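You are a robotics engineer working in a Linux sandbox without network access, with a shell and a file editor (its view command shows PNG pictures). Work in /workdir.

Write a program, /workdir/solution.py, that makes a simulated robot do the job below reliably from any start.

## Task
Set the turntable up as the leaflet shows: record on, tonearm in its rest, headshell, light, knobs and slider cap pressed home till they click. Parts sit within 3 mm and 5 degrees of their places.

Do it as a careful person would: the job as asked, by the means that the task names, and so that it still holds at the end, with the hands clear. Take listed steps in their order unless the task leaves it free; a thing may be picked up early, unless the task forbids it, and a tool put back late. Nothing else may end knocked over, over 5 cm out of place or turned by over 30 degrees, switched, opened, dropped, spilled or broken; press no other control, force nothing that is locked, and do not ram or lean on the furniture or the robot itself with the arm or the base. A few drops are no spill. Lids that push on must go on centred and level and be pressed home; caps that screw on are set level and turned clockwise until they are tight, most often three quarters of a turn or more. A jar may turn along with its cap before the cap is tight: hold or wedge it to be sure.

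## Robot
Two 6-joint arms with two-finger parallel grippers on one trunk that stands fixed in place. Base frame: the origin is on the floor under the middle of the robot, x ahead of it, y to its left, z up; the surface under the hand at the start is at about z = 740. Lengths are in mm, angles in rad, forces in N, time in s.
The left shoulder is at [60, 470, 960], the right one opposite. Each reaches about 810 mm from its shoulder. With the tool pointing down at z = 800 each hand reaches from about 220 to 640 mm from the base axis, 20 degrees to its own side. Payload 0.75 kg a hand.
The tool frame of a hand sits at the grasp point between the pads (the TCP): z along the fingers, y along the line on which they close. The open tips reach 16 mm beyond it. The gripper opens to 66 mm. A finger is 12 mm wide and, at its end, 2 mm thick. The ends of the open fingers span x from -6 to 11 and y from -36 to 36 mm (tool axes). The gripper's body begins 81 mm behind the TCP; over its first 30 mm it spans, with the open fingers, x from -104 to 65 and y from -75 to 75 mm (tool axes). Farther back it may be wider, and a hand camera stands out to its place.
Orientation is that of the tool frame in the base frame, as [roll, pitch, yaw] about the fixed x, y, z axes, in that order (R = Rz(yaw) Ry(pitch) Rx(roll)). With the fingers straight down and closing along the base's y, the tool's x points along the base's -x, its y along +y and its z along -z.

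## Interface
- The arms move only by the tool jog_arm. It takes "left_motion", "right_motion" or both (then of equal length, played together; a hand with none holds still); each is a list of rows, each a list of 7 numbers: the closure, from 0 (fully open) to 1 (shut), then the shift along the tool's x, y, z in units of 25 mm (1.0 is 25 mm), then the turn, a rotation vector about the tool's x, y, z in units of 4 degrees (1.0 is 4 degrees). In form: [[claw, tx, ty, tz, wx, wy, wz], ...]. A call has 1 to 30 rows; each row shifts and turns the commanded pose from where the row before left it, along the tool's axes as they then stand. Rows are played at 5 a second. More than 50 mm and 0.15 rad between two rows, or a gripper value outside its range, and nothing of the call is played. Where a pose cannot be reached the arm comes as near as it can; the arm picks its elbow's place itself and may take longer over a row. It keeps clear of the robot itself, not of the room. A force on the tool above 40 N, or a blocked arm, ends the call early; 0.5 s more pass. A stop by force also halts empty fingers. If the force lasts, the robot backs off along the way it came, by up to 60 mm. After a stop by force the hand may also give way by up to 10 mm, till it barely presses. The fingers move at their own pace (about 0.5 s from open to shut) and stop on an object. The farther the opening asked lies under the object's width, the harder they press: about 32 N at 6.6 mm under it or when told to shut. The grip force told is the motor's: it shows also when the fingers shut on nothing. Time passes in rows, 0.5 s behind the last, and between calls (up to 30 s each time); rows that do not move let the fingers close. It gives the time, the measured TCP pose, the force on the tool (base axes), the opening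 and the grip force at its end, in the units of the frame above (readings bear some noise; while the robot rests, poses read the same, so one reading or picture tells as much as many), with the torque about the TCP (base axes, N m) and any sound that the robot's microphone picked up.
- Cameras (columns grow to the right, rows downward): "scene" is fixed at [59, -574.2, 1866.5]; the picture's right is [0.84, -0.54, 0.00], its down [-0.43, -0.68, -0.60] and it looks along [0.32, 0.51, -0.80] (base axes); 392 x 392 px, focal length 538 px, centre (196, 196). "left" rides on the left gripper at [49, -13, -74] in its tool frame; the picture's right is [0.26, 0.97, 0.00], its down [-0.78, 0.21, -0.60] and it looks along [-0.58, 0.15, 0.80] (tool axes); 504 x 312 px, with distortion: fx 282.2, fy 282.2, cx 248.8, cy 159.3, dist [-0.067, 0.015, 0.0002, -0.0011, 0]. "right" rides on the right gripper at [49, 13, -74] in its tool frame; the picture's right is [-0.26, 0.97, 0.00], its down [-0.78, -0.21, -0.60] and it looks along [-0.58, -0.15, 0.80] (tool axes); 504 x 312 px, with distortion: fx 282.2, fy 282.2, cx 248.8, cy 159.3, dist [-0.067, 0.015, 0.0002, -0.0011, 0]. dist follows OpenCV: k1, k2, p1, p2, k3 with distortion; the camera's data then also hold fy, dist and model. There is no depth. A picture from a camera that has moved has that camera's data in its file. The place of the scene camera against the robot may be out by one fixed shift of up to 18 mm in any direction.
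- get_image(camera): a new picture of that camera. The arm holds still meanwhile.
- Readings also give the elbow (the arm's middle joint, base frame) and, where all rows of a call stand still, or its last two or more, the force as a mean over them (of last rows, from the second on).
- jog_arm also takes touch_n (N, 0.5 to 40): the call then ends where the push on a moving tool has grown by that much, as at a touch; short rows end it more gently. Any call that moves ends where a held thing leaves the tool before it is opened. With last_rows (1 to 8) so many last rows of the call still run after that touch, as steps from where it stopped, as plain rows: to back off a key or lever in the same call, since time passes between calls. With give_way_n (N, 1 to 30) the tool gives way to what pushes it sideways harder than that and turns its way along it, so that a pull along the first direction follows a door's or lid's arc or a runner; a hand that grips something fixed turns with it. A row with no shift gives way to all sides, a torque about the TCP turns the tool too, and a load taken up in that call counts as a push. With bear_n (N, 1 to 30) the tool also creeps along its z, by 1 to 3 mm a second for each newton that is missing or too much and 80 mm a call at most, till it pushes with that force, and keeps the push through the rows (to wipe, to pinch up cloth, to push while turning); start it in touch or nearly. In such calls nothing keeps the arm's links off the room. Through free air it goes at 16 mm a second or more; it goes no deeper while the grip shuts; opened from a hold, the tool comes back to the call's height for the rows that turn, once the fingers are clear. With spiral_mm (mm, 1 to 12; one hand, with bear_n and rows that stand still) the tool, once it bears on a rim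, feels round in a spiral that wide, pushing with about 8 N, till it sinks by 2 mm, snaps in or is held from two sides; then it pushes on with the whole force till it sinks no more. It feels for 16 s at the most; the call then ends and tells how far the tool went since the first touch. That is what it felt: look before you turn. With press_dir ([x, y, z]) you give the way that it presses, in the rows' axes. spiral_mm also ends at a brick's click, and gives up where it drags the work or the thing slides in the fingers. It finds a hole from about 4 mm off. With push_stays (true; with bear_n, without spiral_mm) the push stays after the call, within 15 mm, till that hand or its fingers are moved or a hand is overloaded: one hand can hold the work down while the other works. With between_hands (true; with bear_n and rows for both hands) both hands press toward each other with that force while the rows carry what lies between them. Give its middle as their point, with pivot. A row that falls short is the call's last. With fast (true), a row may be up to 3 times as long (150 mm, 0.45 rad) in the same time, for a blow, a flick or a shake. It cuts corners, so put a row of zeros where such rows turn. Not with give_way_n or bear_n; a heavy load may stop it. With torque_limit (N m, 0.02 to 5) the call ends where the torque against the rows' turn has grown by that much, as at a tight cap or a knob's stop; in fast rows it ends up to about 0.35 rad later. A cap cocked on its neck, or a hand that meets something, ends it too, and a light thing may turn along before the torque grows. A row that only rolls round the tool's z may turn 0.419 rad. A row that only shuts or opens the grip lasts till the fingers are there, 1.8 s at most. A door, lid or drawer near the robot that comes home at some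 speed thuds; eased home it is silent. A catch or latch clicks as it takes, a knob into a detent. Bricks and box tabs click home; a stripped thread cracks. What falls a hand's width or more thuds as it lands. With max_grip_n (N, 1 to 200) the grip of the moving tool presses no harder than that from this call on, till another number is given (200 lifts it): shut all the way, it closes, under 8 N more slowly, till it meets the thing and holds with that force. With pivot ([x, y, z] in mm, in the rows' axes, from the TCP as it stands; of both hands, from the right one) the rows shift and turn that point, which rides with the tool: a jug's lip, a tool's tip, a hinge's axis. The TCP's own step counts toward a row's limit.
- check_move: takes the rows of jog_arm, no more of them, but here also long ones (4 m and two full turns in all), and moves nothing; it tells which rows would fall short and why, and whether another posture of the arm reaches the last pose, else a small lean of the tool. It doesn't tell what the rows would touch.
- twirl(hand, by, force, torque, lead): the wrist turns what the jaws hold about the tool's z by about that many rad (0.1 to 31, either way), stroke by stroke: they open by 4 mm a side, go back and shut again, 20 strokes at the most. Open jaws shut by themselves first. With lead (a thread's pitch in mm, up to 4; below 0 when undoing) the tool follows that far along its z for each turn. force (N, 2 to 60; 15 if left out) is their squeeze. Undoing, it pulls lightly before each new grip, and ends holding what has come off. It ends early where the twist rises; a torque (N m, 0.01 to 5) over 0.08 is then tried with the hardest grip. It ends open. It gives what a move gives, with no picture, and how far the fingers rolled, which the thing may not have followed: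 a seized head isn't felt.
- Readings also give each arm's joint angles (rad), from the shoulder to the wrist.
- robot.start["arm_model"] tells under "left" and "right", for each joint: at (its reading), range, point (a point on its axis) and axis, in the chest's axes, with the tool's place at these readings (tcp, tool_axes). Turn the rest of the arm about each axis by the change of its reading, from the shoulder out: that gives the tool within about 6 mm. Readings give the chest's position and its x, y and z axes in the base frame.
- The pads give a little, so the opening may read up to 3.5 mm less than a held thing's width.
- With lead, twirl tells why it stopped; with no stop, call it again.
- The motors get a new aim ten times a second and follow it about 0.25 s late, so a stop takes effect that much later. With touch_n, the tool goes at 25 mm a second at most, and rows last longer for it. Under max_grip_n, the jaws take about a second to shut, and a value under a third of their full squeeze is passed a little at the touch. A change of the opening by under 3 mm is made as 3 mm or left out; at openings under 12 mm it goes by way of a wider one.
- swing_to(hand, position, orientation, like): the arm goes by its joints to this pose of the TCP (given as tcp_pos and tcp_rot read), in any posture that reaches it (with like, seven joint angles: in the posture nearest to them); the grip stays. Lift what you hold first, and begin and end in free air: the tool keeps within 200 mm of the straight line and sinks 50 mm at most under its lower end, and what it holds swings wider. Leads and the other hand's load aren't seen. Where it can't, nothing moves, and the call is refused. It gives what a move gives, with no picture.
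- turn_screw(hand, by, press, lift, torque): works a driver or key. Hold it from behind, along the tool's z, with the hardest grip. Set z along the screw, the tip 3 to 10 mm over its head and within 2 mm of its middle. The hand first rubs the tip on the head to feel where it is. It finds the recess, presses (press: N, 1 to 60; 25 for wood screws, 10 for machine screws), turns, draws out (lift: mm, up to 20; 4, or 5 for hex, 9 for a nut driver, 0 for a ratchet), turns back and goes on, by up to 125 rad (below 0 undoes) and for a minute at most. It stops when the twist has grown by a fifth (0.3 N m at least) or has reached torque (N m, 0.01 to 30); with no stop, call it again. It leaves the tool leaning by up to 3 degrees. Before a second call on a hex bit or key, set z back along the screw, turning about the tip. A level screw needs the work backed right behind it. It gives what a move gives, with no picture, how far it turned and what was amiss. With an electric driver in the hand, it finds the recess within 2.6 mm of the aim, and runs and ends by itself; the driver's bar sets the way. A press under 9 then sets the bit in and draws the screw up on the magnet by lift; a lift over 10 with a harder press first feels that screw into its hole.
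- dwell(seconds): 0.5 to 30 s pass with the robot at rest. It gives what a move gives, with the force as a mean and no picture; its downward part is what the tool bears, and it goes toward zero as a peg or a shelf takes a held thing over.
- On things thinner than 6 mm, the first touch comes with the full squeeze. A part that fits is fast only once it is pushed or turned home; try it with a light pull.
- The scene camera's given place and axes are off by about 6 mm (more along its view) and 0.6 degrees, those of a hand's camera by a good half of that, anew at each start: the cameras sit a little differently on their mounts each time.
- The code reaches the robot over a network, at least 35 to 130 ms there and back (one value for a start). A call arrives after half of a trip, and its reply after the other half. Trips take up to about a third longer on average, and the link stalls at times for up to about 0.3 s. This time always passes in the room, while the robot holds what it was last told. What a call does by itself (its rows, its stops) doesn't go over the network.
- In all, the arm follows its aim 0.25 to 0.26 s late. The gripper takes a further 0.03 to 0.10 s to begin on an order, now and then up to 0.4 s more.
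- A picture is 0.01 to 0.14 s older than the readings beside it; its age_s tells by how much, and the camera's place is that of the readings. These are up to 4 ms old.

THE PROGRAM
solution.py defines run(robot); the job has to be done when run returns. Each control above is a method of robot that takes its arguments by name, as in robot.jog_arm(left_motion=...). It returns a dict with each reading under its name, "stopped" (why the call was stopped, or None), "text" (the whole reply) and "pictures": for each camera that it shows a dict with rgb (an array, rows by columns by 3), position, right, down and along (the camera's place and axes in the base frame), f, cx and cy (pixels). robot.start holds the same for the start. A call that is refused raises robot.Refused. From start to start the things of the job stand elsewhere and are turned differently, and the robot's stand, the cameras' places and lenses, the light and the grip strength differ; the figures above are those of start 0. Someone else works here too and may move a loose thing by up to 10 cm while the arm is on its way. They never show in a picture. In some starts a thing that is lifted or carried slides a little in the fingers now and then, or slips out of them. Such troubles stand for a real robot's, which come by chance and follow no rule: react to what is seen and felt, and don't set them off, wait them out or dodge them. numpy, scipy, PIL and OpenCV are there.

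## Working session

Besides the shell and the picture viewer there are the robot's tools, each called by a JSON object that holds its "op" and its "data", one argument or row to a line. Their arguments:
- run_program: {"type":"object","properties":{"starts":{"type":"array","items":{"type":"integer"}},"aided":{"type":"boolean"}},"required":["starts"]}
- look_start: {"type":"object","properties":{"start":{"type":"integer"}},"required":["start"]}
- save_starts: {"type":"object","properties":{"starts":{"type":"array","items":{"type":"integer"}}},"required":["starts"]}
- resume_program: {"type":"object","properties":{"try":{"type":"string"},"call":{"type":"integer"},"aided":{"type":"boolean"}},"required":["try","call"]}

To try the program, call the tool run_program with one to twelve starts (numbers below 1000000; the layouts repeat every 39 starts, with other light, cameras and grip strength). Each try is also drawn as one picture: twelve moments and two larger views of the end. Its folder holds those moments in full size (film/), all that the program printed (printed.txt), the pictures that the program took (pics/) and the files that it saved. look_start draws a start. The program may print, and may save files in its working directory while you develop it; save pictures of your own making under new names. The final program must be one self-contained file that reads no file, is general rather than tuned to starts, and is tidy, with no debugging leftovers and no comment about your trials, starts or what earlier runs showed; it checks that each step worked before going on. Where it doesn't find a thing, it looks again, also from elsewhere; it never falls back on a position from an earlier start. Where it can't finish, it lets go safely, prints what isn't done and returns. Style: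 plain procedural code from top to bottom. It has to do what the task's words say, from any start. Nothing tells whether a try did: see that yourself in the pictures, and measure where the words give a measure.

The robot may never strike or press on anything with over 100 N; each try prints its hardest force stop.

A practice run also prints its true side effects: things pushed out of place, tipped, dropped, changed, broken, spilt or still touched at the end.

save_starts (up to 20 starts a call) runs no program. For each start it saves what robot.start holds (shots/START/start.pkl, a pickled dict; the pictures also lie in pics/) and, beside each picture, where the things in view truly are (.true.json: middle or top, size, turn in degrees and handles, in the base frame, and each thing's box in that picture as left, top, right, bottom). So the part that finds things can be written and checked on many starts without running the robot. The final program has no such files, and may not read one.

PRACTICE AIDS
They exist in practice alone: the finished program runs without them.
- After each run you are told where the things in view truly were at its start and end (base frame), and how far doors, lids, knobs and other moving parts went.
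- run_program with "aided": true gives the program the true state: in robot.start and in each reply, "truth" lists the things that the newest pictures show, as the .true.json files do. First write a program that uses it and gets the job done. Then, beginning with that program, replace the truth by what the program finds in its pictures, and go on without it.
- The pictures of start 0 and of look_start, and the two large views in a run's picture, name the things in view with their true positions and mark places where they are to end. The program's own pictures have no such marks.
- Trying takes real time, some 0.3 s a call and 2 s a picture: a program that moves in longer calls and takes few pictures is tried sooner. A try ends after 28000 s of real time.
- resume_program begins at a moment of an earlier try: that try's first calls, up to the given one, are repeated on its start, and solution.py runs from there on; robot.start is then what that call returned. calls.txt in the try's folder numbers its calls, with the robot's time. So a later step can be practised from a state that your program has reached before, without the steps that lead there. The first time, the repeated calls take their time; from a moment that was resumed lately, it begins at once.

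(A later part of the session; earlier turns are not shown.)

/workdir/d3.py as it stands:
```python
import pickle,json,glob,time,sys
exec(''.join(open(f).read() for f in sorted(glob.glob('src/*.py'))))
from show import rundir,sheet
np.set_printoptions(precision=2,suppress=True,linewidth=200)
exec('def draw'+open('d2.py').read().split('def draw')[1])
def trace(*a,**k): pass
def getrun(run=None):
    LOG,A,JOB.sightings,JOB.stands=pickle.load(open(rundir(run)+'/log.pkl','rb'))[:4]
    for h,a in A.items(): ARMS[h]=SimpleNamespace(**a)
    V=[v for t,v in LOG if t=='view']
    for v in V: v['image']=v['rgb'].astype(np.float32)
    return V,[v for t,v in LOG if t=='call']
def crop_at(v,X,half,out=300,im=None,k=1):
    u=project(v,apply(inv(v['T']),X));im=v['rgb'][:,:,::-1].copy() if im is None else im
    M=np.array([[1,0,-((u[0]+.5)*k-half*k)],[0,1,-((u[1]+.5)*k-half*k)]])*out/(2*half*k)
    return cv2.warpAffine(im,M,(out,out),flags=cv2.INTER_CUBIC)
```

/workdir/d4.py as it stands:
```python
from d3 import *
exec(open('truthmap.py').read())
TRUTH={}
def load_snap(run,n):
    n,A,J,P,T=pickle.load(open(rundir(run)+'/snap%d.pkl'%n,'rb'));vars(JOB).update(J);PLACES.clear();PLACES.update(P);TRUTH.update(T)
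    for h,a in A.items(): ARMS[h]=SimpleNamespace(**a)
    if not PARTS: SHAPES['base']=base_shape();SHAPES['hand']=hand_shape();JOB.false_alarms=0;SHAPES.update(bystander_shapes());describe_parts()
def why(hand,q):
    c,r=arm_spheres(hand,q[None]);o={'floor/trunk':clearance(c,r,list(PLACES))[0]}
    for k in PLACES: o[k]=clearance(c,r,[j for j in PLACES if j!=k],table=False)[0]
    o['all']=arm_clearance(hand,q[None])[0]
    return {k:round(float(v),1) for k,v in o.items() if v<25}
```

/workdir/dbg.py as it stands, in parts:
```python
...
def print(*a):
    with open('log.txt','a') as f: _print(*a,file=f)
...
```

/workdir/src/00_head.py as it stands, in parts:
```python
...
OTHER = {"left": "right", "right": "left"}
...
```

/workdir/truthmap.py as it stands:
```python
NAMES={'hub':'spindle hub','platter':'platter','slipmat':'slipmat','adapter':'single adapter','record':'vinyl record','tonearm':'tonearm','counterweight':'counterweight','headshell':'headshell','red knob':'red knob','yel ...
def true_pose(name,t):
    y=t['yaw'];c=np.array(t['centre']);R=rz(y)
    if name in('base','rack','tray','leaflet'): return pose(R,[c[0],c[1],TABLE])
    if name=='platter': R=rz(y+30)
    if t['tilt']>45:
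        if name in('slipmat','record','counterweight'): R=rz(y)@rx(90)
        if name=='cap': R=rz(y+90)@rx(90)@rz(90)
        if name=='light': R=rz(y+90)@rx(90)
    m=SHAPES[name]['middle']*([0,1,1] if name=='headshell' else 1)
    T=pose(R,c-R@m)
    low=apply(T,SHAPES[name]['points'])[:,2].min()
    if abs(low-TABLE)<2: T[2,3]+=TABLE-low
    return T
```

```bash
cd /workdir && cat > q7.py <<'E'
from d4 import *
import sys
run=sys.argv[1];a,b=int(sys.argv[2]),int(sys.argv[3]);hand=sys.argv[4]
V,C=getrun(run)
for c in C:
    if a<=c['n']<=b and c['name']!='get_image':
        r=c['r'];h=c['args'].get('hand') or [k[:-7] for k in c['args'] if k.endswith('motion')][0]
        print(c['n'],c['name'],h,'%.0f'%r['clock'],r[h+'_tcp_pos'],np.delete(r[h+'_joint angles'],2),'F',r[h+'_ft_force'],'elbow',r[h+'_elbow'],(r['stopped'] or '')[:30])
        if c['name']=='swing_to': print('        aim',np.round(c['args']['position']),np.delete(np.round(c['args']['like'],2),2))
o=OTHER[hand];print('other',r[o+'_tcp_pos'],np.delete(r[o+'_joint angles'],2),r[o+'_elbow'])
E
python q7.py 43_211 424 443 right; python q7.py 43_209 790 802 right; cat /tmp/a.txt /tmp/b.txt | tail -30 | grep -v '\[\]$'
```

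```text
424 swing_to left 723 [552.0, 23.1, 890.4] [ 0.84  1.    0.61 -0.39  1.14 -2.22] F [12.9, -13.1, -0.9] elbow [248.9, 257.9, 1073.1] 
        aim [551.  19. 919.] [ 0.85  0.95  0.62 -0.4   1.13 -2.21]
425 swing_to left 724 [542.9, 23.3, 846.5] [ 0.85  1.07  0.6  -0.39  1.15 -2.22] F [-8.6, 8.9, 0.5] elbow [252.0, 251.1, 1052.0] 
        aim [544.  18. 859.] [ 0.86  1.06  0.58 -0.39  1.15 -2.22]
426 jog_arm left 725 [542.9, 23.1, 846.5] [ 0.85  1.07  0.6  -0.39  1.15 -2.22] F [-7.2, 7.4, 1.6] elbow [252.0, 251.1, 1052.0] 
428 jog_arm left 728 [553.3, 21.4, 824.6] [ 0.84  1.16  0.49 -0.38  1.16 -2.24] F [-10.0, 11.3, 0.9] elbow [260.0, 246.9, 1024.9] 
429 swing_to right 730 [621.4, -90.8, 1002.4] [0.35 1.12 0.26 1.   1.33 2.98] F [-0.2, 0.6, 0.3] elbow [338.1, -368.0, 1038.0] 
        aim [ 622.  -93. 1018.] [0.35 1.13 0.19 1.   1.35 3.01]
430 swing_to right 734 [526.6, -100.7, 1082.5] [ 0.52  0.91  0.12  0.48  1.76 -1.87] F [27.3, 14.7, 13.2] elbow [297.8, -334.9, 1095.9] 
        aim [ 510. -106. 1131.] [ 0.52  0.47  0.82  0.49  1.32 -2.1 ]
431 swing_to right 736 [532.6, -95.8, 1027.7] [ 0.5   0.99  0.16  0.54  1.75 -1.78] F [7.1, 3.5, 2.0] elbow [309.0, -334.0, 1074.0] stopped (right hand): the forc
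        aim [ 536. -107.  966.] [ 0.45  0.59  1.21  0.78  1.   -1.92]
432 swing_to right 737 [543.0, -86.3, 1007.3] [ 0.48  1.06  0.13  0.63  1.7  -1.89] F [30.4, 16.2, 14.4] elbow [318.1, -335.1, 1055.0] 
        aim [ 544.  -88. 1048.] [ 0.48  0.76  0.61  0.64  1.41 -2.08]
433 swing_to right 740 [513.2, -103.8, 950.7] [ 0.48  1.15  0.13  0.65  1.88 -1.03] F [31.0, 17.1, 11.8] elbow [324.2, -332.2, 1028.0] 
        aim [ 468. -127.  962.] [ 0.48  0.39  1.55  0.81  0.93 -1.43]
434 swing_to right 743 [578.3, -99.2, 976.0] [0.36 1.17 0.18 0.95 1.58 2.69] F [10.0, 3.1, 7.2] elbow [340.0, -364.0, 1023.1] stopped (right hand): the arm 
        aim [ 576. -107. 1061.] [0.35 0.6  1.13 1.27 1.02 2.91]
435 swing_to right 748 [571.1, -81.9, 933.3] [ 0.46  1.19  0.14  0.63  1.57 -2.52] F [28.0, 13.4, 3.9] elbow [329.3, -335.2, 1017.1] 
        aim [567. -80. 996.] [ 0.47  0.77  0.79  0.69  1.18 -2.78]
436 swing_to right 750 [569.4, -86.2, 942.1] [ 0.44  1.16  0.18  0.7   1.57 -2.33] F [4.8, 1.4, 6.9] elbow [330.1, -341.9, 1024.2] stopped (right hand): the forc
        aim [ 568. -106.  908.] [ 0.39  0.78  1.14  1.03  0.99 -2.67]
437 swing_to right 752 [774.9, -162.9, 1035.9] [ 0.47  1.19  0.13 -0.48  0.59 -1.17] F [30.3, 3.5, 12.3] elbow [327.9, -333.9, 1017.0] 
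        aim [ 766. -163. 1110.] [ 0.47  0.99  0.37 -0.64  0.43 -0.98]
438 swing_to right 754 [705.5, -47.9, 1146.6] [ 0.49  1.01  0.4  -1.55 -0.33 -0.07] F [6.8, 3.4, -5.9] elbow [312.2, -334.0, 1068.9] 
        aim [ 696.  -50. 1181.] [ 0.5   0.97  0.39 -1.56 -0.34 -0.06]
439 swing_to right 756 [568.4, -80.1, 974.7] [ 0.52  0.84  0.66 -2.65 -1.26  1.04] F [14.2, 7.0, 0.9] elbow [288.9, -340.9, 1117.0] 
        aim [ 565.  -77. 1001.] [ 0.52  0.8   0.66 -2.65 -1.26  1.05]
440 swing_to right 757 [574.3, -76.8, 923.3] [ 0.52  0.95  0.61 -2.66 -1.26  1.04] F [-12.9, -8.3, -0.3] elbow [302.0, -333.1, 1086.9] 
        aim [576. -72. 937.] [ 0.52  0.94  0.58 -2.65 -1.26  1.05]
441 jog_arm right 758 [574.9, -76.3, 922.9] [ 0.52  0.95  0.61 -2.66 -1.26  1.04] F [-6.5, -4.1, 0.4] elbow [302.0, -333.1, 1086.9] 
other [552.9, 23.0, 819.2] [ 0.84  1.17  0.49 -0.38  1.16 -2.24] [260.0, 247.0, 1022.9]
790 swing_to right 1352 [409.5, -396.5, 795.2] [ 0.58  0.45  2.16 -1.03  0.88 -0.74] F [-1.3, -0.3, -2.6] elbow [214.0, -368.1, 1204.1] 
        aim [ 417. -393.  804.] [ 0.58  0.43  2.15 -1.02  0.88 -0.73]
791 jog_arm right 1353 [409.6, -396.2, 795.3] [ 0.58  0.45  2.16 -1.02  0.88 -0.74] F [-1.4, 1.0, -3.7] elbow [214.0, -368.1, 1204.1] 
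793 jog_arm right 1356 [418.2, -412.5, 769.7] [ 0.53  0.52  2.17 -1.15  0.8  -0.67] F [1.0, 0.4, 1.3] elbow [233.2, -369.0, 1191.0] 
794 jog_arm right 1357 [424.4, -416.9, 761.4] [ 0.51  0.55  2.16 -1.18  0.79 -0.65] F [-11.0, -0.2, 11.2] elbow [242.1, -368.9, 1184.0] 
795 jog_arm right 1359 [424.9, -416.8, 761.3] [ 0.51  0.55  2.16 -1.19  0.79 -0.65] F [-11.3, 3.4, 15.2] elbow [242.0, -367.9, 1184.0] 
796 jog_arm right 1360 [425.6, -416.4, 761.3] [ 0.51  0.55  2.16 -1.19  0.79 -0.64] F [-13.6, 4.6, 21.9] elbow [242.0, -367.9, 1184.0] 
797 jog_arm right 1361 [425.8, -416.3, 761.3] [ 0.51  0.56  2.15 -1.19  0.79 -0.65] F [-17.5, 2.9, 25.4] elbow [241.8, -368.2, 1182.9] 
798 jog_arm right 1362 [425.8, -416.3, 761.2] [ 0.51  0.56  2.15 -1.19  0.79 -0.64] F [-18.4, 8.7, 29.4] elbow [241.8, -368.2, 1182.9] 
799 jog_arm right 1363 [425.7, -416.4, 761.4] [ 0.51  0.56  2.15 -1.19  0.79 -0.64] F [-12.2, 11.1, 31.8] elbow [241.8, -368.2, 1182.9] 
800 jog_arm right 1364 [425.5, -416.3, 761.6] [ 0.51  0.56  2.15 -1.2   0.79 -0.63] F [-1.5, 1.0, 3.2] elbow [241.9, -367.1, 1183.1] stopped in row 3 (right hand):
801 jog_arm right 1366 [425.4, -416.3, 761.6] [ 0.51  0.56  2.16 -1.2   0.79 -0.63] F [-0.3, 3.1, 3.3] elbow [241.9, -367.1, 1183.1] 
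802 jog_arm right 1369 [409.6, -402.1, 791.8] [ 0.56  0.44  2.19 -1.07  0.84 -0.73] F [3.4, 1.4, -5.1] elbow [214.1, -372.0, 1205.0] 
other [325.5, 497.5, 1181.5] [-0.1  -0.56  1.75  0.    1.45  0.59] [-47.3, 458.8, 1246.0]
41_117 14 44s first ['record'] ['weak record 28']
41_127 14 37s first ['slipmat', 'record', 'rack'] ['NO slipmat', 'NO record', 'NO rack', 'weak leaflet 29']
41_128 14 43s first [] ['WRONG rack 17 ev 82']
42_204 14 48s first [] ['WRONG leaflet 71 ev 26']
43_127 14 42s first ['record'] ['NO record', 'weak leaflet 27']
43_152 14 41s first ['leaflet'] ['WRONG record 18 ev 28', 'WRONG leaflet 135 ev 25']
43_206 14 47s first ['slipmat'] ['WRONG record 17 ev 112', 'WRONG rack 18 ev 83']
43_207 14 50s first [] ['weak leaflet 31']
```

```bash
cd /workdir; ls; wc -l src/*.py; cat /tmp/a.txt /tmp/b.txt; cat resume.txt
```

```text
aided.py
an1.py
an10.py
an11.py
an12.py
an13.py
an14.py
an15.py
an16.py
an17.py
an2.py
an20.py
an21.py
an3.py
an4.py
an5.py
an6.py
an7.py
an8.py
an9.py
arm0.py
ba.py
basem.py
cal8.pkl
cal9.pkl
cal9_13.pkl
cal9_19.pkl
cal9_23.pkl
d2.py
d3.py
d4.py
dbg.py
dev.py
e1.py
e2.py
e3.py
e4.py
e5.py
e6.py
e7.py
ed.py
explib.py
fin.sh
fing.py
fm.py
g1.py
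g2.py
g3.py
g4.py
g8.pkl
g8_3.pkl
g8_4.pkl
g8_5.pkl
g8_6.pkl
head.py
kin.py
lg.sh
m0.py
m1.py
m2.py
m3.py
m4.py
m5.py
m6.py
mk.sh
o1.txt
o2.txt
p0.py
p0s.py
p1.py
p2.py
p3.py
p4.py
pics
poses8.pkl
q1.py
q2.py
q3.py
q4.py
q5.py
q6.py
q7.py
rec.py
resume.txt
runs
s1.py
s9.py
sheet.py
shots
show.py
sm.sh
solution.py
src
src_bak39
src_bak41
src_bak42
start0
summ.py
sv.py
sv2.py
t1.py
t2.py
t3.py
t4.py
tmp_a.py
tmp_b.py
truthmap.py
v
xl.py
   101 src/00_head.py
    87 src/10_geom.py
   119 src/20_shapes.py
    75 src/25_base.py
    99 src/27_parts.py
   164 src/30_fit.py
   129 src/40_kin.py
   171 src/50_move.py
   173 src/55_travel.py
   139 src/60_sight.py
   149 src/65_find.py
    88 src/67_survey.py
   227 src/70_plan.py
   433 src/80_handle.py
   187 src/90_job.py
  2341 total
41_117 14 44s first ['record'] ['weak record 28']
41_122 14 42s first [] []
41_127 14 37s first ['slipmat', 'record', 'rack'] ['NO slipmat', 'NO record', 'NO rack', 'weak leaflet 29']
41_128 14 43s first [] ['WRONG rack 17 ev 82']
41_131 14 46s first ['record'] []
41_138 14 46s first [] []
41_141 14 53s first ['slipmat'] []
41_142 14 44s first [] []
41_144 14 52s first ['slipmat', 'rack'] []
41_147 14 54s first [] []
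41_152 14 42s first ['record'] []
41_182 14 46s first [] []
42_127 14 47s first ['record'] ['NO record', 'weak leaflet 27']
42_131 14 51s first [] ['weak record 23']
42_200 14 37s first [] []
42_201 14 53s first [] []
42_202 14 48s first [] []
42_203 14 39s first [] []
42_204 14 48s first [] ['WRONG leaflet 71 ev 26']
42_205 14 41s first [] []
43_127 14 42s first ['record'] ['NO record', 'weak leaflet 27']
43_152 14 41s first ['leaflet'] ['WRONG record 18 ev 28', 'WRONG leaflet 135 ev 25']
43_206 14 47s first ['slipmat'] ['WRONG record 17 ev 112', 'WRONG rack 18 ev 83']
43_207 14 50s first [] ['weak leaflet 31']
43_208 14 56s first [] []
43_209 14 54s first ['record'] []
43_210 14 52s first ['record'] ['WRONG leaflet 17 ev 49']
43_211 14 45s first [] []
```

```bash
cd /workdir; cat src/00_head.py src/10_geom.py src/65_find.py src/67_survey.py
```

```text
"""Sets the turntable up as its leaflet shows, with two arms and their hand cameras."""
from collections import Counter
from contextlib import suppress
from itertools import islice, product
from types import SimpleNamespace

import cv2
import numpy as np
from scipy.spatial import ConvexHull
from scipy.spatial.transform import Rotation

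EYE = np.eye(3)
UP = EYE[2]
TABLE = 740.0

# The arms: waist, shoulder, elbow, forearm, wrist and roll.
SHOULDERS = {"left": np.array([60.0, 470, 960]), "right": np.array([60.0, -470, 960])}
JOINT_SIGNS = {"left": np.array([-1, 1, 1, -1, 1, -1]), "right": np.ones(6)}
JOINT_AXES = np.array([2, 1, 1, 2, 1, 2])
LINKS = [(offset, ((axis + 1) % 3, (axis + 2) % 3)) for axis, offset in
         zip(JOINT_AXES, [(0, 0, 0), (0, 0, 0), (59.55, 0, 300), (0, 0, 300), (0, 0, 0), (0, 0, 0)])]
HAND_LENGTH = 199.8
FULL_OPENING = 66.0
EMPTY_WIDTH = 0.25
PAD_GIVE = 1.5
TIP = np.array([2.9, 0, 16])
STANDOFF = 42.0
SIGHT_SLANT = -28
VIEW_AIM = np.array([0, -0.18, 0.984])
FOREARM_RADIUS = 42.0
TRUNK_FRONT, STAND_FRONT, STAND_TOP = 90.0, 182.0, 840.0
OTHER = {"left": "right", "right": "left"}
LEAST_BEND = 0.15
MASSES = [(1, 0.8, (10, 0, 210)), (2, 0.32, (0, 0, 110)), (3, 0.41, (0, 0, -45)), (4, 0.115, (0, 0, 42)),
          (5, 0.85, (-17, 0, 112))]
COMPLIANCE = np.array([12.5, 4.4, 4.3, 18, 14, 18]) / 1e6
SAG = np.array([0, 2.6, 2.2, 9, 7, 0]) / 1000
FRICTION = np.array([4, 12.5, 7.5, 2.5, 2.5, 4]) / 1000
ROW_UNITS = np.repeat([25, np.radians(4)], 3)

# How far off the mount, the six links and the camera may be: three shifts and three turns each.
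ERROR_SPREADS = np.repeat([[3, 0.005]] + 6 * [[0.7, 0.002]] + [[3, 0.004]], 3, axis=1)
ERROR_SPREADS[range(1, 7), 3 + JOINT_AXES] = [0.02, 0.01, 0.01, 0.045, 0.045, 0.045]

# For each colour, how redness, yellowness and brightness drop at its outer edge, and how much any edge counts.
COLOURS = ["any", "dark", "light", "steel", "red", "yellow", "blue", "green", "gold", "orange", "teal", "wood"]
TINTS = np.array([[0, 0, 0, 1], [0, 0, -0.6, 0.2], [0, 0, 0.6, 0.2], [-0.3, -1, 0, 0.55], [1, 0, 0, 0.1],
                  [0, 1, 0, 0.1], [-0.3, -1, 0, 0.1], [-1, 0, 0, 0.1], [0.3, 1, 0, 0.15], [1, 0.4, 0, 0.1],
                  [-1, -0.5, 0, 0.1], [1, 0.6, 0, 0.3]], np.float32)
EDGE_NOISE = 1.5
LEAST_SUPPORT = {"rack": 0.48, "light": 0.58}

# The ranges of hue, saturation and brightness of the things' colours, with the table at TABLE_TINT.
TABLE_TINT = np.array([1, 0.913, 0.733])
TABLE_PAINT = ((33, 0.17, 0.45), (50, 0.38, 2))
PAINTS = [("red", (-20, 0.35, 0.25), (14, 1, 9)), ("red", (-25, 0.14, 0.25), (20, 1, 9)),
          ("blue", (205, 0.3, 0.25), (245, 1, 9)), ("blue", (200, 0.1, 0.25), (265, 1, 9)),
          ("orange", (14, 0.5, 0.3), (27, 1, 9)), ("wood", (25, 0.38, 0.3), (35, 0.75, 9)),
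          ("yellow", (35, 0.42, 0.3), (62, 1, 9)), ("green", (95, 0.3, 0.25), (157, 1, 9)),
          ("teal", (150, 0.3, 0.08), (200, 1, 9)), ("grey", (-30, 0, 0.2), (330, 0.15, 9)),
          ("white", (-30, 0, 0.9), (330, 0.13, 9)), ("white", (-30, 0, 0.5), (330, 0.16, 9))]

# The turntable's base, in its own frame: x toward the controls, y toward the back.
DECK = 45.5
POST, PIVOT, REST, SOCKET, TAB = (-64, 12), (58, 50), (58, -12), (4, -84), (126, -80)
KNOB_SPOTS = {"red": (126, 72), "yellow": (126, 22), "blue": (126, -28)}
BARE_POSTS = {"light": (SOCKET, 17.9), "tonearm": (PIVOT, 34),
              **{colour + " knob": (spot, 5.9) for colour, spot in KNOB_SPOTS.items()}}
BRACE_SPOTS = np.array([(20, 92, DECK), (100, 97, DECK), (95, -98, DECK), (25, -55, DECK), (-20, -92, DECK),
                        (-54, 12, DECK + 39)])
DISCS = ("slipmat", "record")
STANCE_KEYS = ("cost", "tool", "pose", "hold", "back", "away", "askew", "opening")
LEG_COST = 5.0
AWKWARD_COST = 30.0
STAGING_AIMS = [(300, 0), (330, 130), (330, -130), (360, 260), (360, -260), (450, 240), (450, -240)]

# Spots on the table to look at, ways to look at them (distance and sight line),
# and views of the base (spot, distance, and side, tilt and spin of the tool).
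SURVEY = [(x, side * y) for side in (1, -1)
          for x, y in ((470, 40), (300, 100), (300, 330), (470, 460), (640, 350), (470, 240), (640, 120))]
OUTLOOKS = [(340, (0, 0, -1)), (350, (0.6, 0, -1)), (400, (-0.3, 0, -1)), (270, (0.3, 0, -1))]
TOUR = [((90, 0), 330, 0, 10, 0), ((60, 0), 310, 50, 15, 0), ((60, 0), 310, -50, 15, 0), ((70, 20), 300, 0, 20, 90),
        ((70, -20), 300, 0, 30, 180), ((40, 0), 290, 45, 30, 180), ((40, 0), 290, -45, 30, -90)]

JOB = SimpleNamespace()
ARMS = {}
PLACES = {}
SHAPES = {}
STOWAGE = []
PARTS = {}
THINGS = []


class Setback(Exception):
    """A step that didn't work and may be tried again."""


class Missing(Setback):
    """The named thing isn't where it was noted."""


# ---------------------------------------------------------------- poses

def rot(vector):
    return cv2.Rodrigues(np.asarray(vector, float))[0]


def rx(degrees):
    return rot([np.radians(degrees), 0, 0])


def ry(degrees):
    return rot([0, np.radians(degrees), 0])


def rz(degrees):
    return rot([0, 0, np.radians(degrees)])


def pose(R=EYE, t=(0, 0, 0)):
    T = np.eye(4)
    T[:3, :3], T[:3, 3] = R, t
    return T


def shift(*t):
    return pose(EYE, np.ravel(t))


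def inv(T):
    return pose(T[:3, :3].T, -T[:3, :3].T @ T[:3, 3])


def apply(T, X):
    return np.asarray(X, float) @ T[:3, :3].T + T[:3, 3]


def step_pose(v):
    """The pose of a small step: three shifts and a rotation vector."""
    return pose(rot(v[3:6]), v[:3])


def step_of(T):
    return np.r_[T[:3, 3], Rotation.from_matrix(T[:3, :3]).as_rotvec()]


def moved(T, t):
    """T shifted by t in the outer frame."""
    return shift(t) @ T


def between(A, B, share):
    """The pose that lies a share of the way from A to B."""
    return pose(rot(share * step_of(B @ inv(A))[3:]) @ A[:3, :3], A[:3, 3] + share * (B - A)[:3, 3])


def squared_up(R):
    u, _, v = np.linalg.svd(R)
    return u @ v


def unit(v):
    v = np.asarray(v, float)
    return v / (np.linalg.norm(v, axis=-1, keepdims=True) + 1e-12)


def norm(v):
    return np.linalg.norm(v, axis=-1)


def angle_between(A, B):
    return np.degrees(norm(step_of(inv(A) @ B)[3:]))


def heading(v):
    return np.degrees(np.arctan2(v[1], v[0]))


def wrap(degrees):
    return (degrees + 180) % 360 - 180


def carry_matrix(T):
    """Turns a small step in T's own frame into the same step in the outer frame."""
    R, t = T[:3, :3], T[:3, 3]
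    return np.block([[R, np.cross(t, R.T).T], [np.zeros((3, 3)), R]])


# ---------------------------------------------------------------- finding things wherever they lie

def base_mask(view):
    """The pixels that the base covers where it is noted."""
    mask = np.zeros(view["rgb"].shape[:2], np.uint8)
    if "base" in PLACES:
        body = SHAPES["base"]["edges"]["mid"][SHAPES["base"]["edges"]["piece"] == 0]
        X = apply(inv(view["T"]) @ PLACES["base"], body)
        pixels = project(view, X[norm(X[:, :2]) < 2 * X[:, 2]]).astype(np.int32)
        if len(pixels):
            cv2.fillConvexPoly(mask, cv2.convexHull(pixels), 255)
    return cv2.dilate(mask, np.ones((7, 7)))


def colour_patches(view):
    """The hulls of each colour's patches, whole and cut off at the base's outline, and the pixels of bare table."""
    hue, depth, level = cv2.split(cv2.cvtColor(view["image"], cv2.COLOR_RGB2HSV))
    table = (np.abs(hue - 45) < 20) & (np.abs(depth - 0.3) < 0.2) & (level > 45)
    if table.sum() > 3000:
        JOB.table_colour = np.median(view["image"][table], 0)
    balanced = cv2.GaussianBlur(view["image"], (0, 0), 0.6) / JOB.table_colour * TABLE_TINT
    hsv = cv2.cvtColor(balanced.astype(np.float32), cv2.COLOR_RGB2HSV)
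    hsv[..., 0] = (hsv[..., 0] + 30) % 360 - 30
    patches, table, off_base = {}, cv2.inRange(hsv, *TABLE_PAINT), ~base_mask(view)
    for colour, mask in [(colour, cv2.inRange(hsv, low, high)) for colour, low, high in PAINTS] + [("odd", ~table)]:
        mask = cv2.morphologyEx(mask, cv2.MORPH_OPEN, np.ones((2, 2)))
        hulls = [cv2.convexHull(contour)[:, 0].astype(np.float32) - 1 for pixels in (mask, mask & off_base)
                 for contour in cv2.findContours(pixels, cv2.RETR_CCOMP, cv2.CHAIN_APPROX_SIMPLE)[0]
                 if cv2.contourArea(contour, True) < -15]
        patches.setdefault(colour, []).extend({hull.tobytes(): hull for hull in hulls}.values())
    return patches, cv2.erode(table, np.ones((7, 7)))


def middle_of(hull):
    m = cv2.moments(hull)
    return np.array([m["m10"], m["m01"]]) / m["m00"]


def on_level(view, pixel, z):
    """Where the sight line of a pixel meets a level plane."""
    line = view["T"][:3, :3] @ rays(view, pixel)[0]
    return view["T"][:3, 3] + line * (z - view["T"][2, 3]) / min(line[2], -0.05)


def find_base(view):
    """Finds the base anew, by the row of coloured rings round its knobs' shafts."""
    patches = colour_patches(view)[0]
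    rings = [[on_level(view, middle_of(hull), TABLE + DECK + 6 * (colour + " knob" in JOB.seated))
              for hull in patches[colour]] for colour in KNOB_SPOTS]
    yellow_spot = shift(*KNOB_SPOTS["yellow"], DECK)
    for red, yellow, blue in product(*rings):
        if abs(norm(red - blue) - 100) < 18 and norm(red + blue - 2 * yellow) < 22:
            row = pose(rz(heading(red - blue) - 90), [*(red + yellow + blue)[:2] / 3, TABLE + DECK])
            spread = carry_matrix(yellow_spot) * [3, 3, 3, 0.03, 0.03, 0.04]
            found = fit_base(view, inv(view["T"]) @ row @ inv(yellow_spot), spread)
            if found["support"] > 0.7 and found["count"] > 100:
                add_stand(view["T"] @ found["T"])
                add_sighting(view, found, len(JOB.stands) - 1)
                return True
    return False


def on_base(X):
    return bool((np.abs(apply(inv(PLACES["base"]), X)[:2]) < (160, 110)).all())


def patch_poses(view, hull, name, dropped):
    """The poses in which a thing would best fill a patch of its colour."""
    points, area, pixel, rated = SHAPES[name]["painted"], cv2.contourArea(hull), middle_of(hull), []
    middle, eye = (points.min(0) + points.max(0)) / 2, inv(view["T"])
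    for rest in SHAPES[name]["rests"][:None if dropped else 1]:
        mark = apply(rest, middle)
        floor = TABLE + DECK * (dropped and on_base(on_level(view, pixel, TABLE + DECK + mark[2])))
        at = on_level(view, pixel, floor + mark[2])
        span = 360 // SHAPES[name]["order"] if abs(rest[2, 2]) > 0.99 else 360
        share = area / np.pi / (view["f"] * norm(points - middle).max() / apply(eye, at)[2]) ** 2
        for turn in range(0, span, 15) if abs(at[0] - 480) < 330 and abs(at[1]) < 600 and 0.04 < share < 1.7 else ():
            T = pose(rz(turn), at) @ shift(-mark) @ rest
            drawn = cv2.convexHull(project(view, apply(eye @ T, points)).astype(np.float32))
            shared = cv2.intersectConvexConvex(drawn, hull)[0]
            rated.append((shared / (area + cv2.contourArea(drawn) - shared), T))
    rated.sort(key=lambda r: -r[0])
    return [T for share, T in rated[:4] if share > max(0.5, rated[0][0] - 0.12)]


def guesses(view, patches, name):
    """Poses at which a thing may stand, with how far off they may be in mm and in rad."""
    if name in PLACES:
        yield PLACES[name], 3, 0.06
    for thing, stand, T in STOWAGE:
        if name == thing and stand in PLACES:
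            yield PLACES[stand] @ T, 5, 0.04
        if name == stand == "rack" and thing in PLACES and abs(PLACES[thing][2, 2]) < 0.3:
            yield pose(rz(heading(PLACES[thing][:3, 2]) + 90), PLACES[thing][:3, 3]) @ shift(-T[:3, 3]), 5, 0.04
    if name == "leaflet":
        for y in (-100, 0, 100):
            yield pose(rz(-90), PLACES["base"][:3, 3] + (280, y, 0)), 35, 0.12
    form = SHAPES[name]
    for hull in patches.get(form["paint"], ()):
        for T in patch_poses(view, hull, name, name in JOB.handled):
            yield T, 2 + form["radius"] / 20, 0.15


def is_near(name, A, B):
    """Whether two poses of a thing are about the same."""
    form = SHAPES[name]
    axes = [2] if form["order"] > 6 else [0, 2]
    return norm(apply(A, form["middle"]) - apply(B, form["middle"])) < 4 and norm((A - B)[:3, axes].T).max() < 0.2


def overlap(name, T, other):
    """Whether a thing at T would stand where another one is noted."""
    if other in (name, "unseen") or any({name, other} == {thing, stand} for thing, stand, _ in STOWAGE):
        return False
    middle = apply(inv(PLACES[other]) @ T, SHAPES[name]["middle"])[None]
    return min(distance_to(s, middle)[0] for s in SHAPES[other]["solids"]) < 4


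def take_stock(view, names):
    """Notes the loose things that a picture shows better than they were seen before, and where it shows the table."""
    patches, bare = colour_patches(view)
    for name in names:
        tried = []
        for T, doubt, turn in guesses(view, patches, name) if name not in JOB.seated and not holder(name) else ():
            rivals = [other for other in PLACES if overlap(name, T, other)]
            if any(other not in JOB.evidence for other in rivals) or any(is_near(name, T, other) for other in tried):
                continue
            found = measure_lying(view, name, T, doubt, turn, int(150 * doubt), rivals)
            tried += [found.T if found.good else T]
            to_beat = [JOB.evidence.get(other, 0) for other in [name, *rivals]]
            least = np.clip(SHAPES[name]["radius"] / 3, 10, 22)
            if found.support > LEAST_SUPPORT.get(name, 0.7) and found.evidence > max(least, *to_beat):
                for other in rivals:
                    forget(other)
                PLACES[name], JOB.evidence[name] = found.T, found.evidence
                JOB.ends_known.discard(name)
    grid = np.array(list(product(range(100, 900, 10), range(-600, 600, 10), [TABLE])))
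    pixels = project(view, apply(inv(view["T"]), grid))
    JOB.bare_table = np.vstack([JOB.bare_table, grid[in_picture(view, pixels) & (pick_pixels(bare, pixels) > 250), :2]])


def forget(name):
    JOB.ends_known.discard(name)
    if name in PLACES:
        JOB.last_seen[name] = PLACES[name]
    for notes in (PLACES, JOB.evidence, JOB.seated):
        notes.pop(name, None)


def views_of(spots, distance=400, line=-UP, height=0):
    """Pictures of spots on the table from well above, each taken by the nearer of the empty hands."""
    for x, y in spots:
        for hand in nearer_first((x, y)):
            if not ARMS[hand].held and watch(hand, np.array([x, y, TABLE + height]), distance, line):
                yield take_picture(hand)
                break


def search_spots(near):
    """Spots from which the whole table is seen, beginning with those nearest to a point."""
    return sorted(SURVEY, key=lambda spot: norm(spot - near[:2]))


def tell_ends_apart(name):
    """Looks closely at both ends of a lying part, to tell its top from its foot."""
    middle = apply(PLACES[name], SHAPES[name]["middle"])
    poses, votes = [PLACES[name], shift(middle) @ pose(rz(180)) @ shift(-middle) @ PLACES[name]], np.zeros(2)
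    for side in (1, -1):
        for view in views_of([middle[:2]], 200, side * poses[0][:3, 2] - UP):
            votes += [measure_lying(view, name, T, 3, 0.08).evidence for T in poses]
    trace("ends", votes=votes)
    PLACES[name] = poses[votes.argmax()]
    if votes.max() < 20:
        raise Missing(name)
    JOB.ends_known.add(name)


def look_for_base(near):
    for distance in (400, 340):
        if any(find_base(view) for view in views_of([near[:2], *search_spots(near)], distance)):
            return
    raise Setback("the base isn't to be seen")


def look_for(name):
    """Looks for a thing from several sides, first where it is likely to be and then all over the table."""
    kin = [other for *pair, _ in STOWAGE if name in pair for other in pair if other in PLACES]
    near = JOB.last_seen.get(name, PLACES[(*kin, "base")[0]])[:3, 3]
    for spots, (distance, line) in product(([near[:2]], search_spots(near)), OUTLOOKS):
        for view in views_of(spots, distance, line):
            sight_base(view)
            take_stock(view, THINGS)
            if name in PLACES:
                return
    raise Setback(f"the {name} isn't to be seen")


def tour(hand):
    """Pictures of the base from several sides and in several postures, which teach how the arm truly stands."""
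    park(OTHER[hand])
    nudges = list(product(range(-30, 31, 15), (-10, 0, 10, 20), (-20, 0, 20)))
    for spot, distance, side, tilt, spin in TOUR:
        target = apply(PLACES["base"], (*spot, DECK))
        azimuth = heading(target - SHOULDERS[hand]) + side
        turns = [tool_turn(azimuth + a, tilt + b, spin + c) for a, b, c in nudges]
        if go_to_view(hand, target, distance, turns, np.abs(nudges) @ [1, 2, 1] / 15):
            view = take_picture(hand)
            try:
                sight_base(view)
            except Missing:
                if not find_base(view):
                    look_for_base(target)
            yield view


def get_bearings():
    """Finds the base, calibrates both arms on it and notes what lies on the table."""
    PLACES["unseen"] = shift(0, 0, TABLE)
    for hand in ARMS:
        sight_fingers(make_view(hand, JOB.robot.start["pictures"][hand]))
    look_for_base(np.array([500, -60]))
    views = [*tour("right"), *tour("left")]
    for view in views:
        view["T"] = tool_pose(view["hand"], view["q"]) @ camera_pose(view["hand"])
    survey = list(views_of(SURVEY))
    for view in survey:
        take_stock(view, THINGS)
    for view in survey + views:
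        take_stock(view, [name for name in THINGS if name not in PLACES or name == "rack"])
    for name in THINGS:
        if name not in PLACES:
            trace("look again", name=name)
            with suppress(Setback):
                look_for(name)
    del PLACES["unseen"]
```

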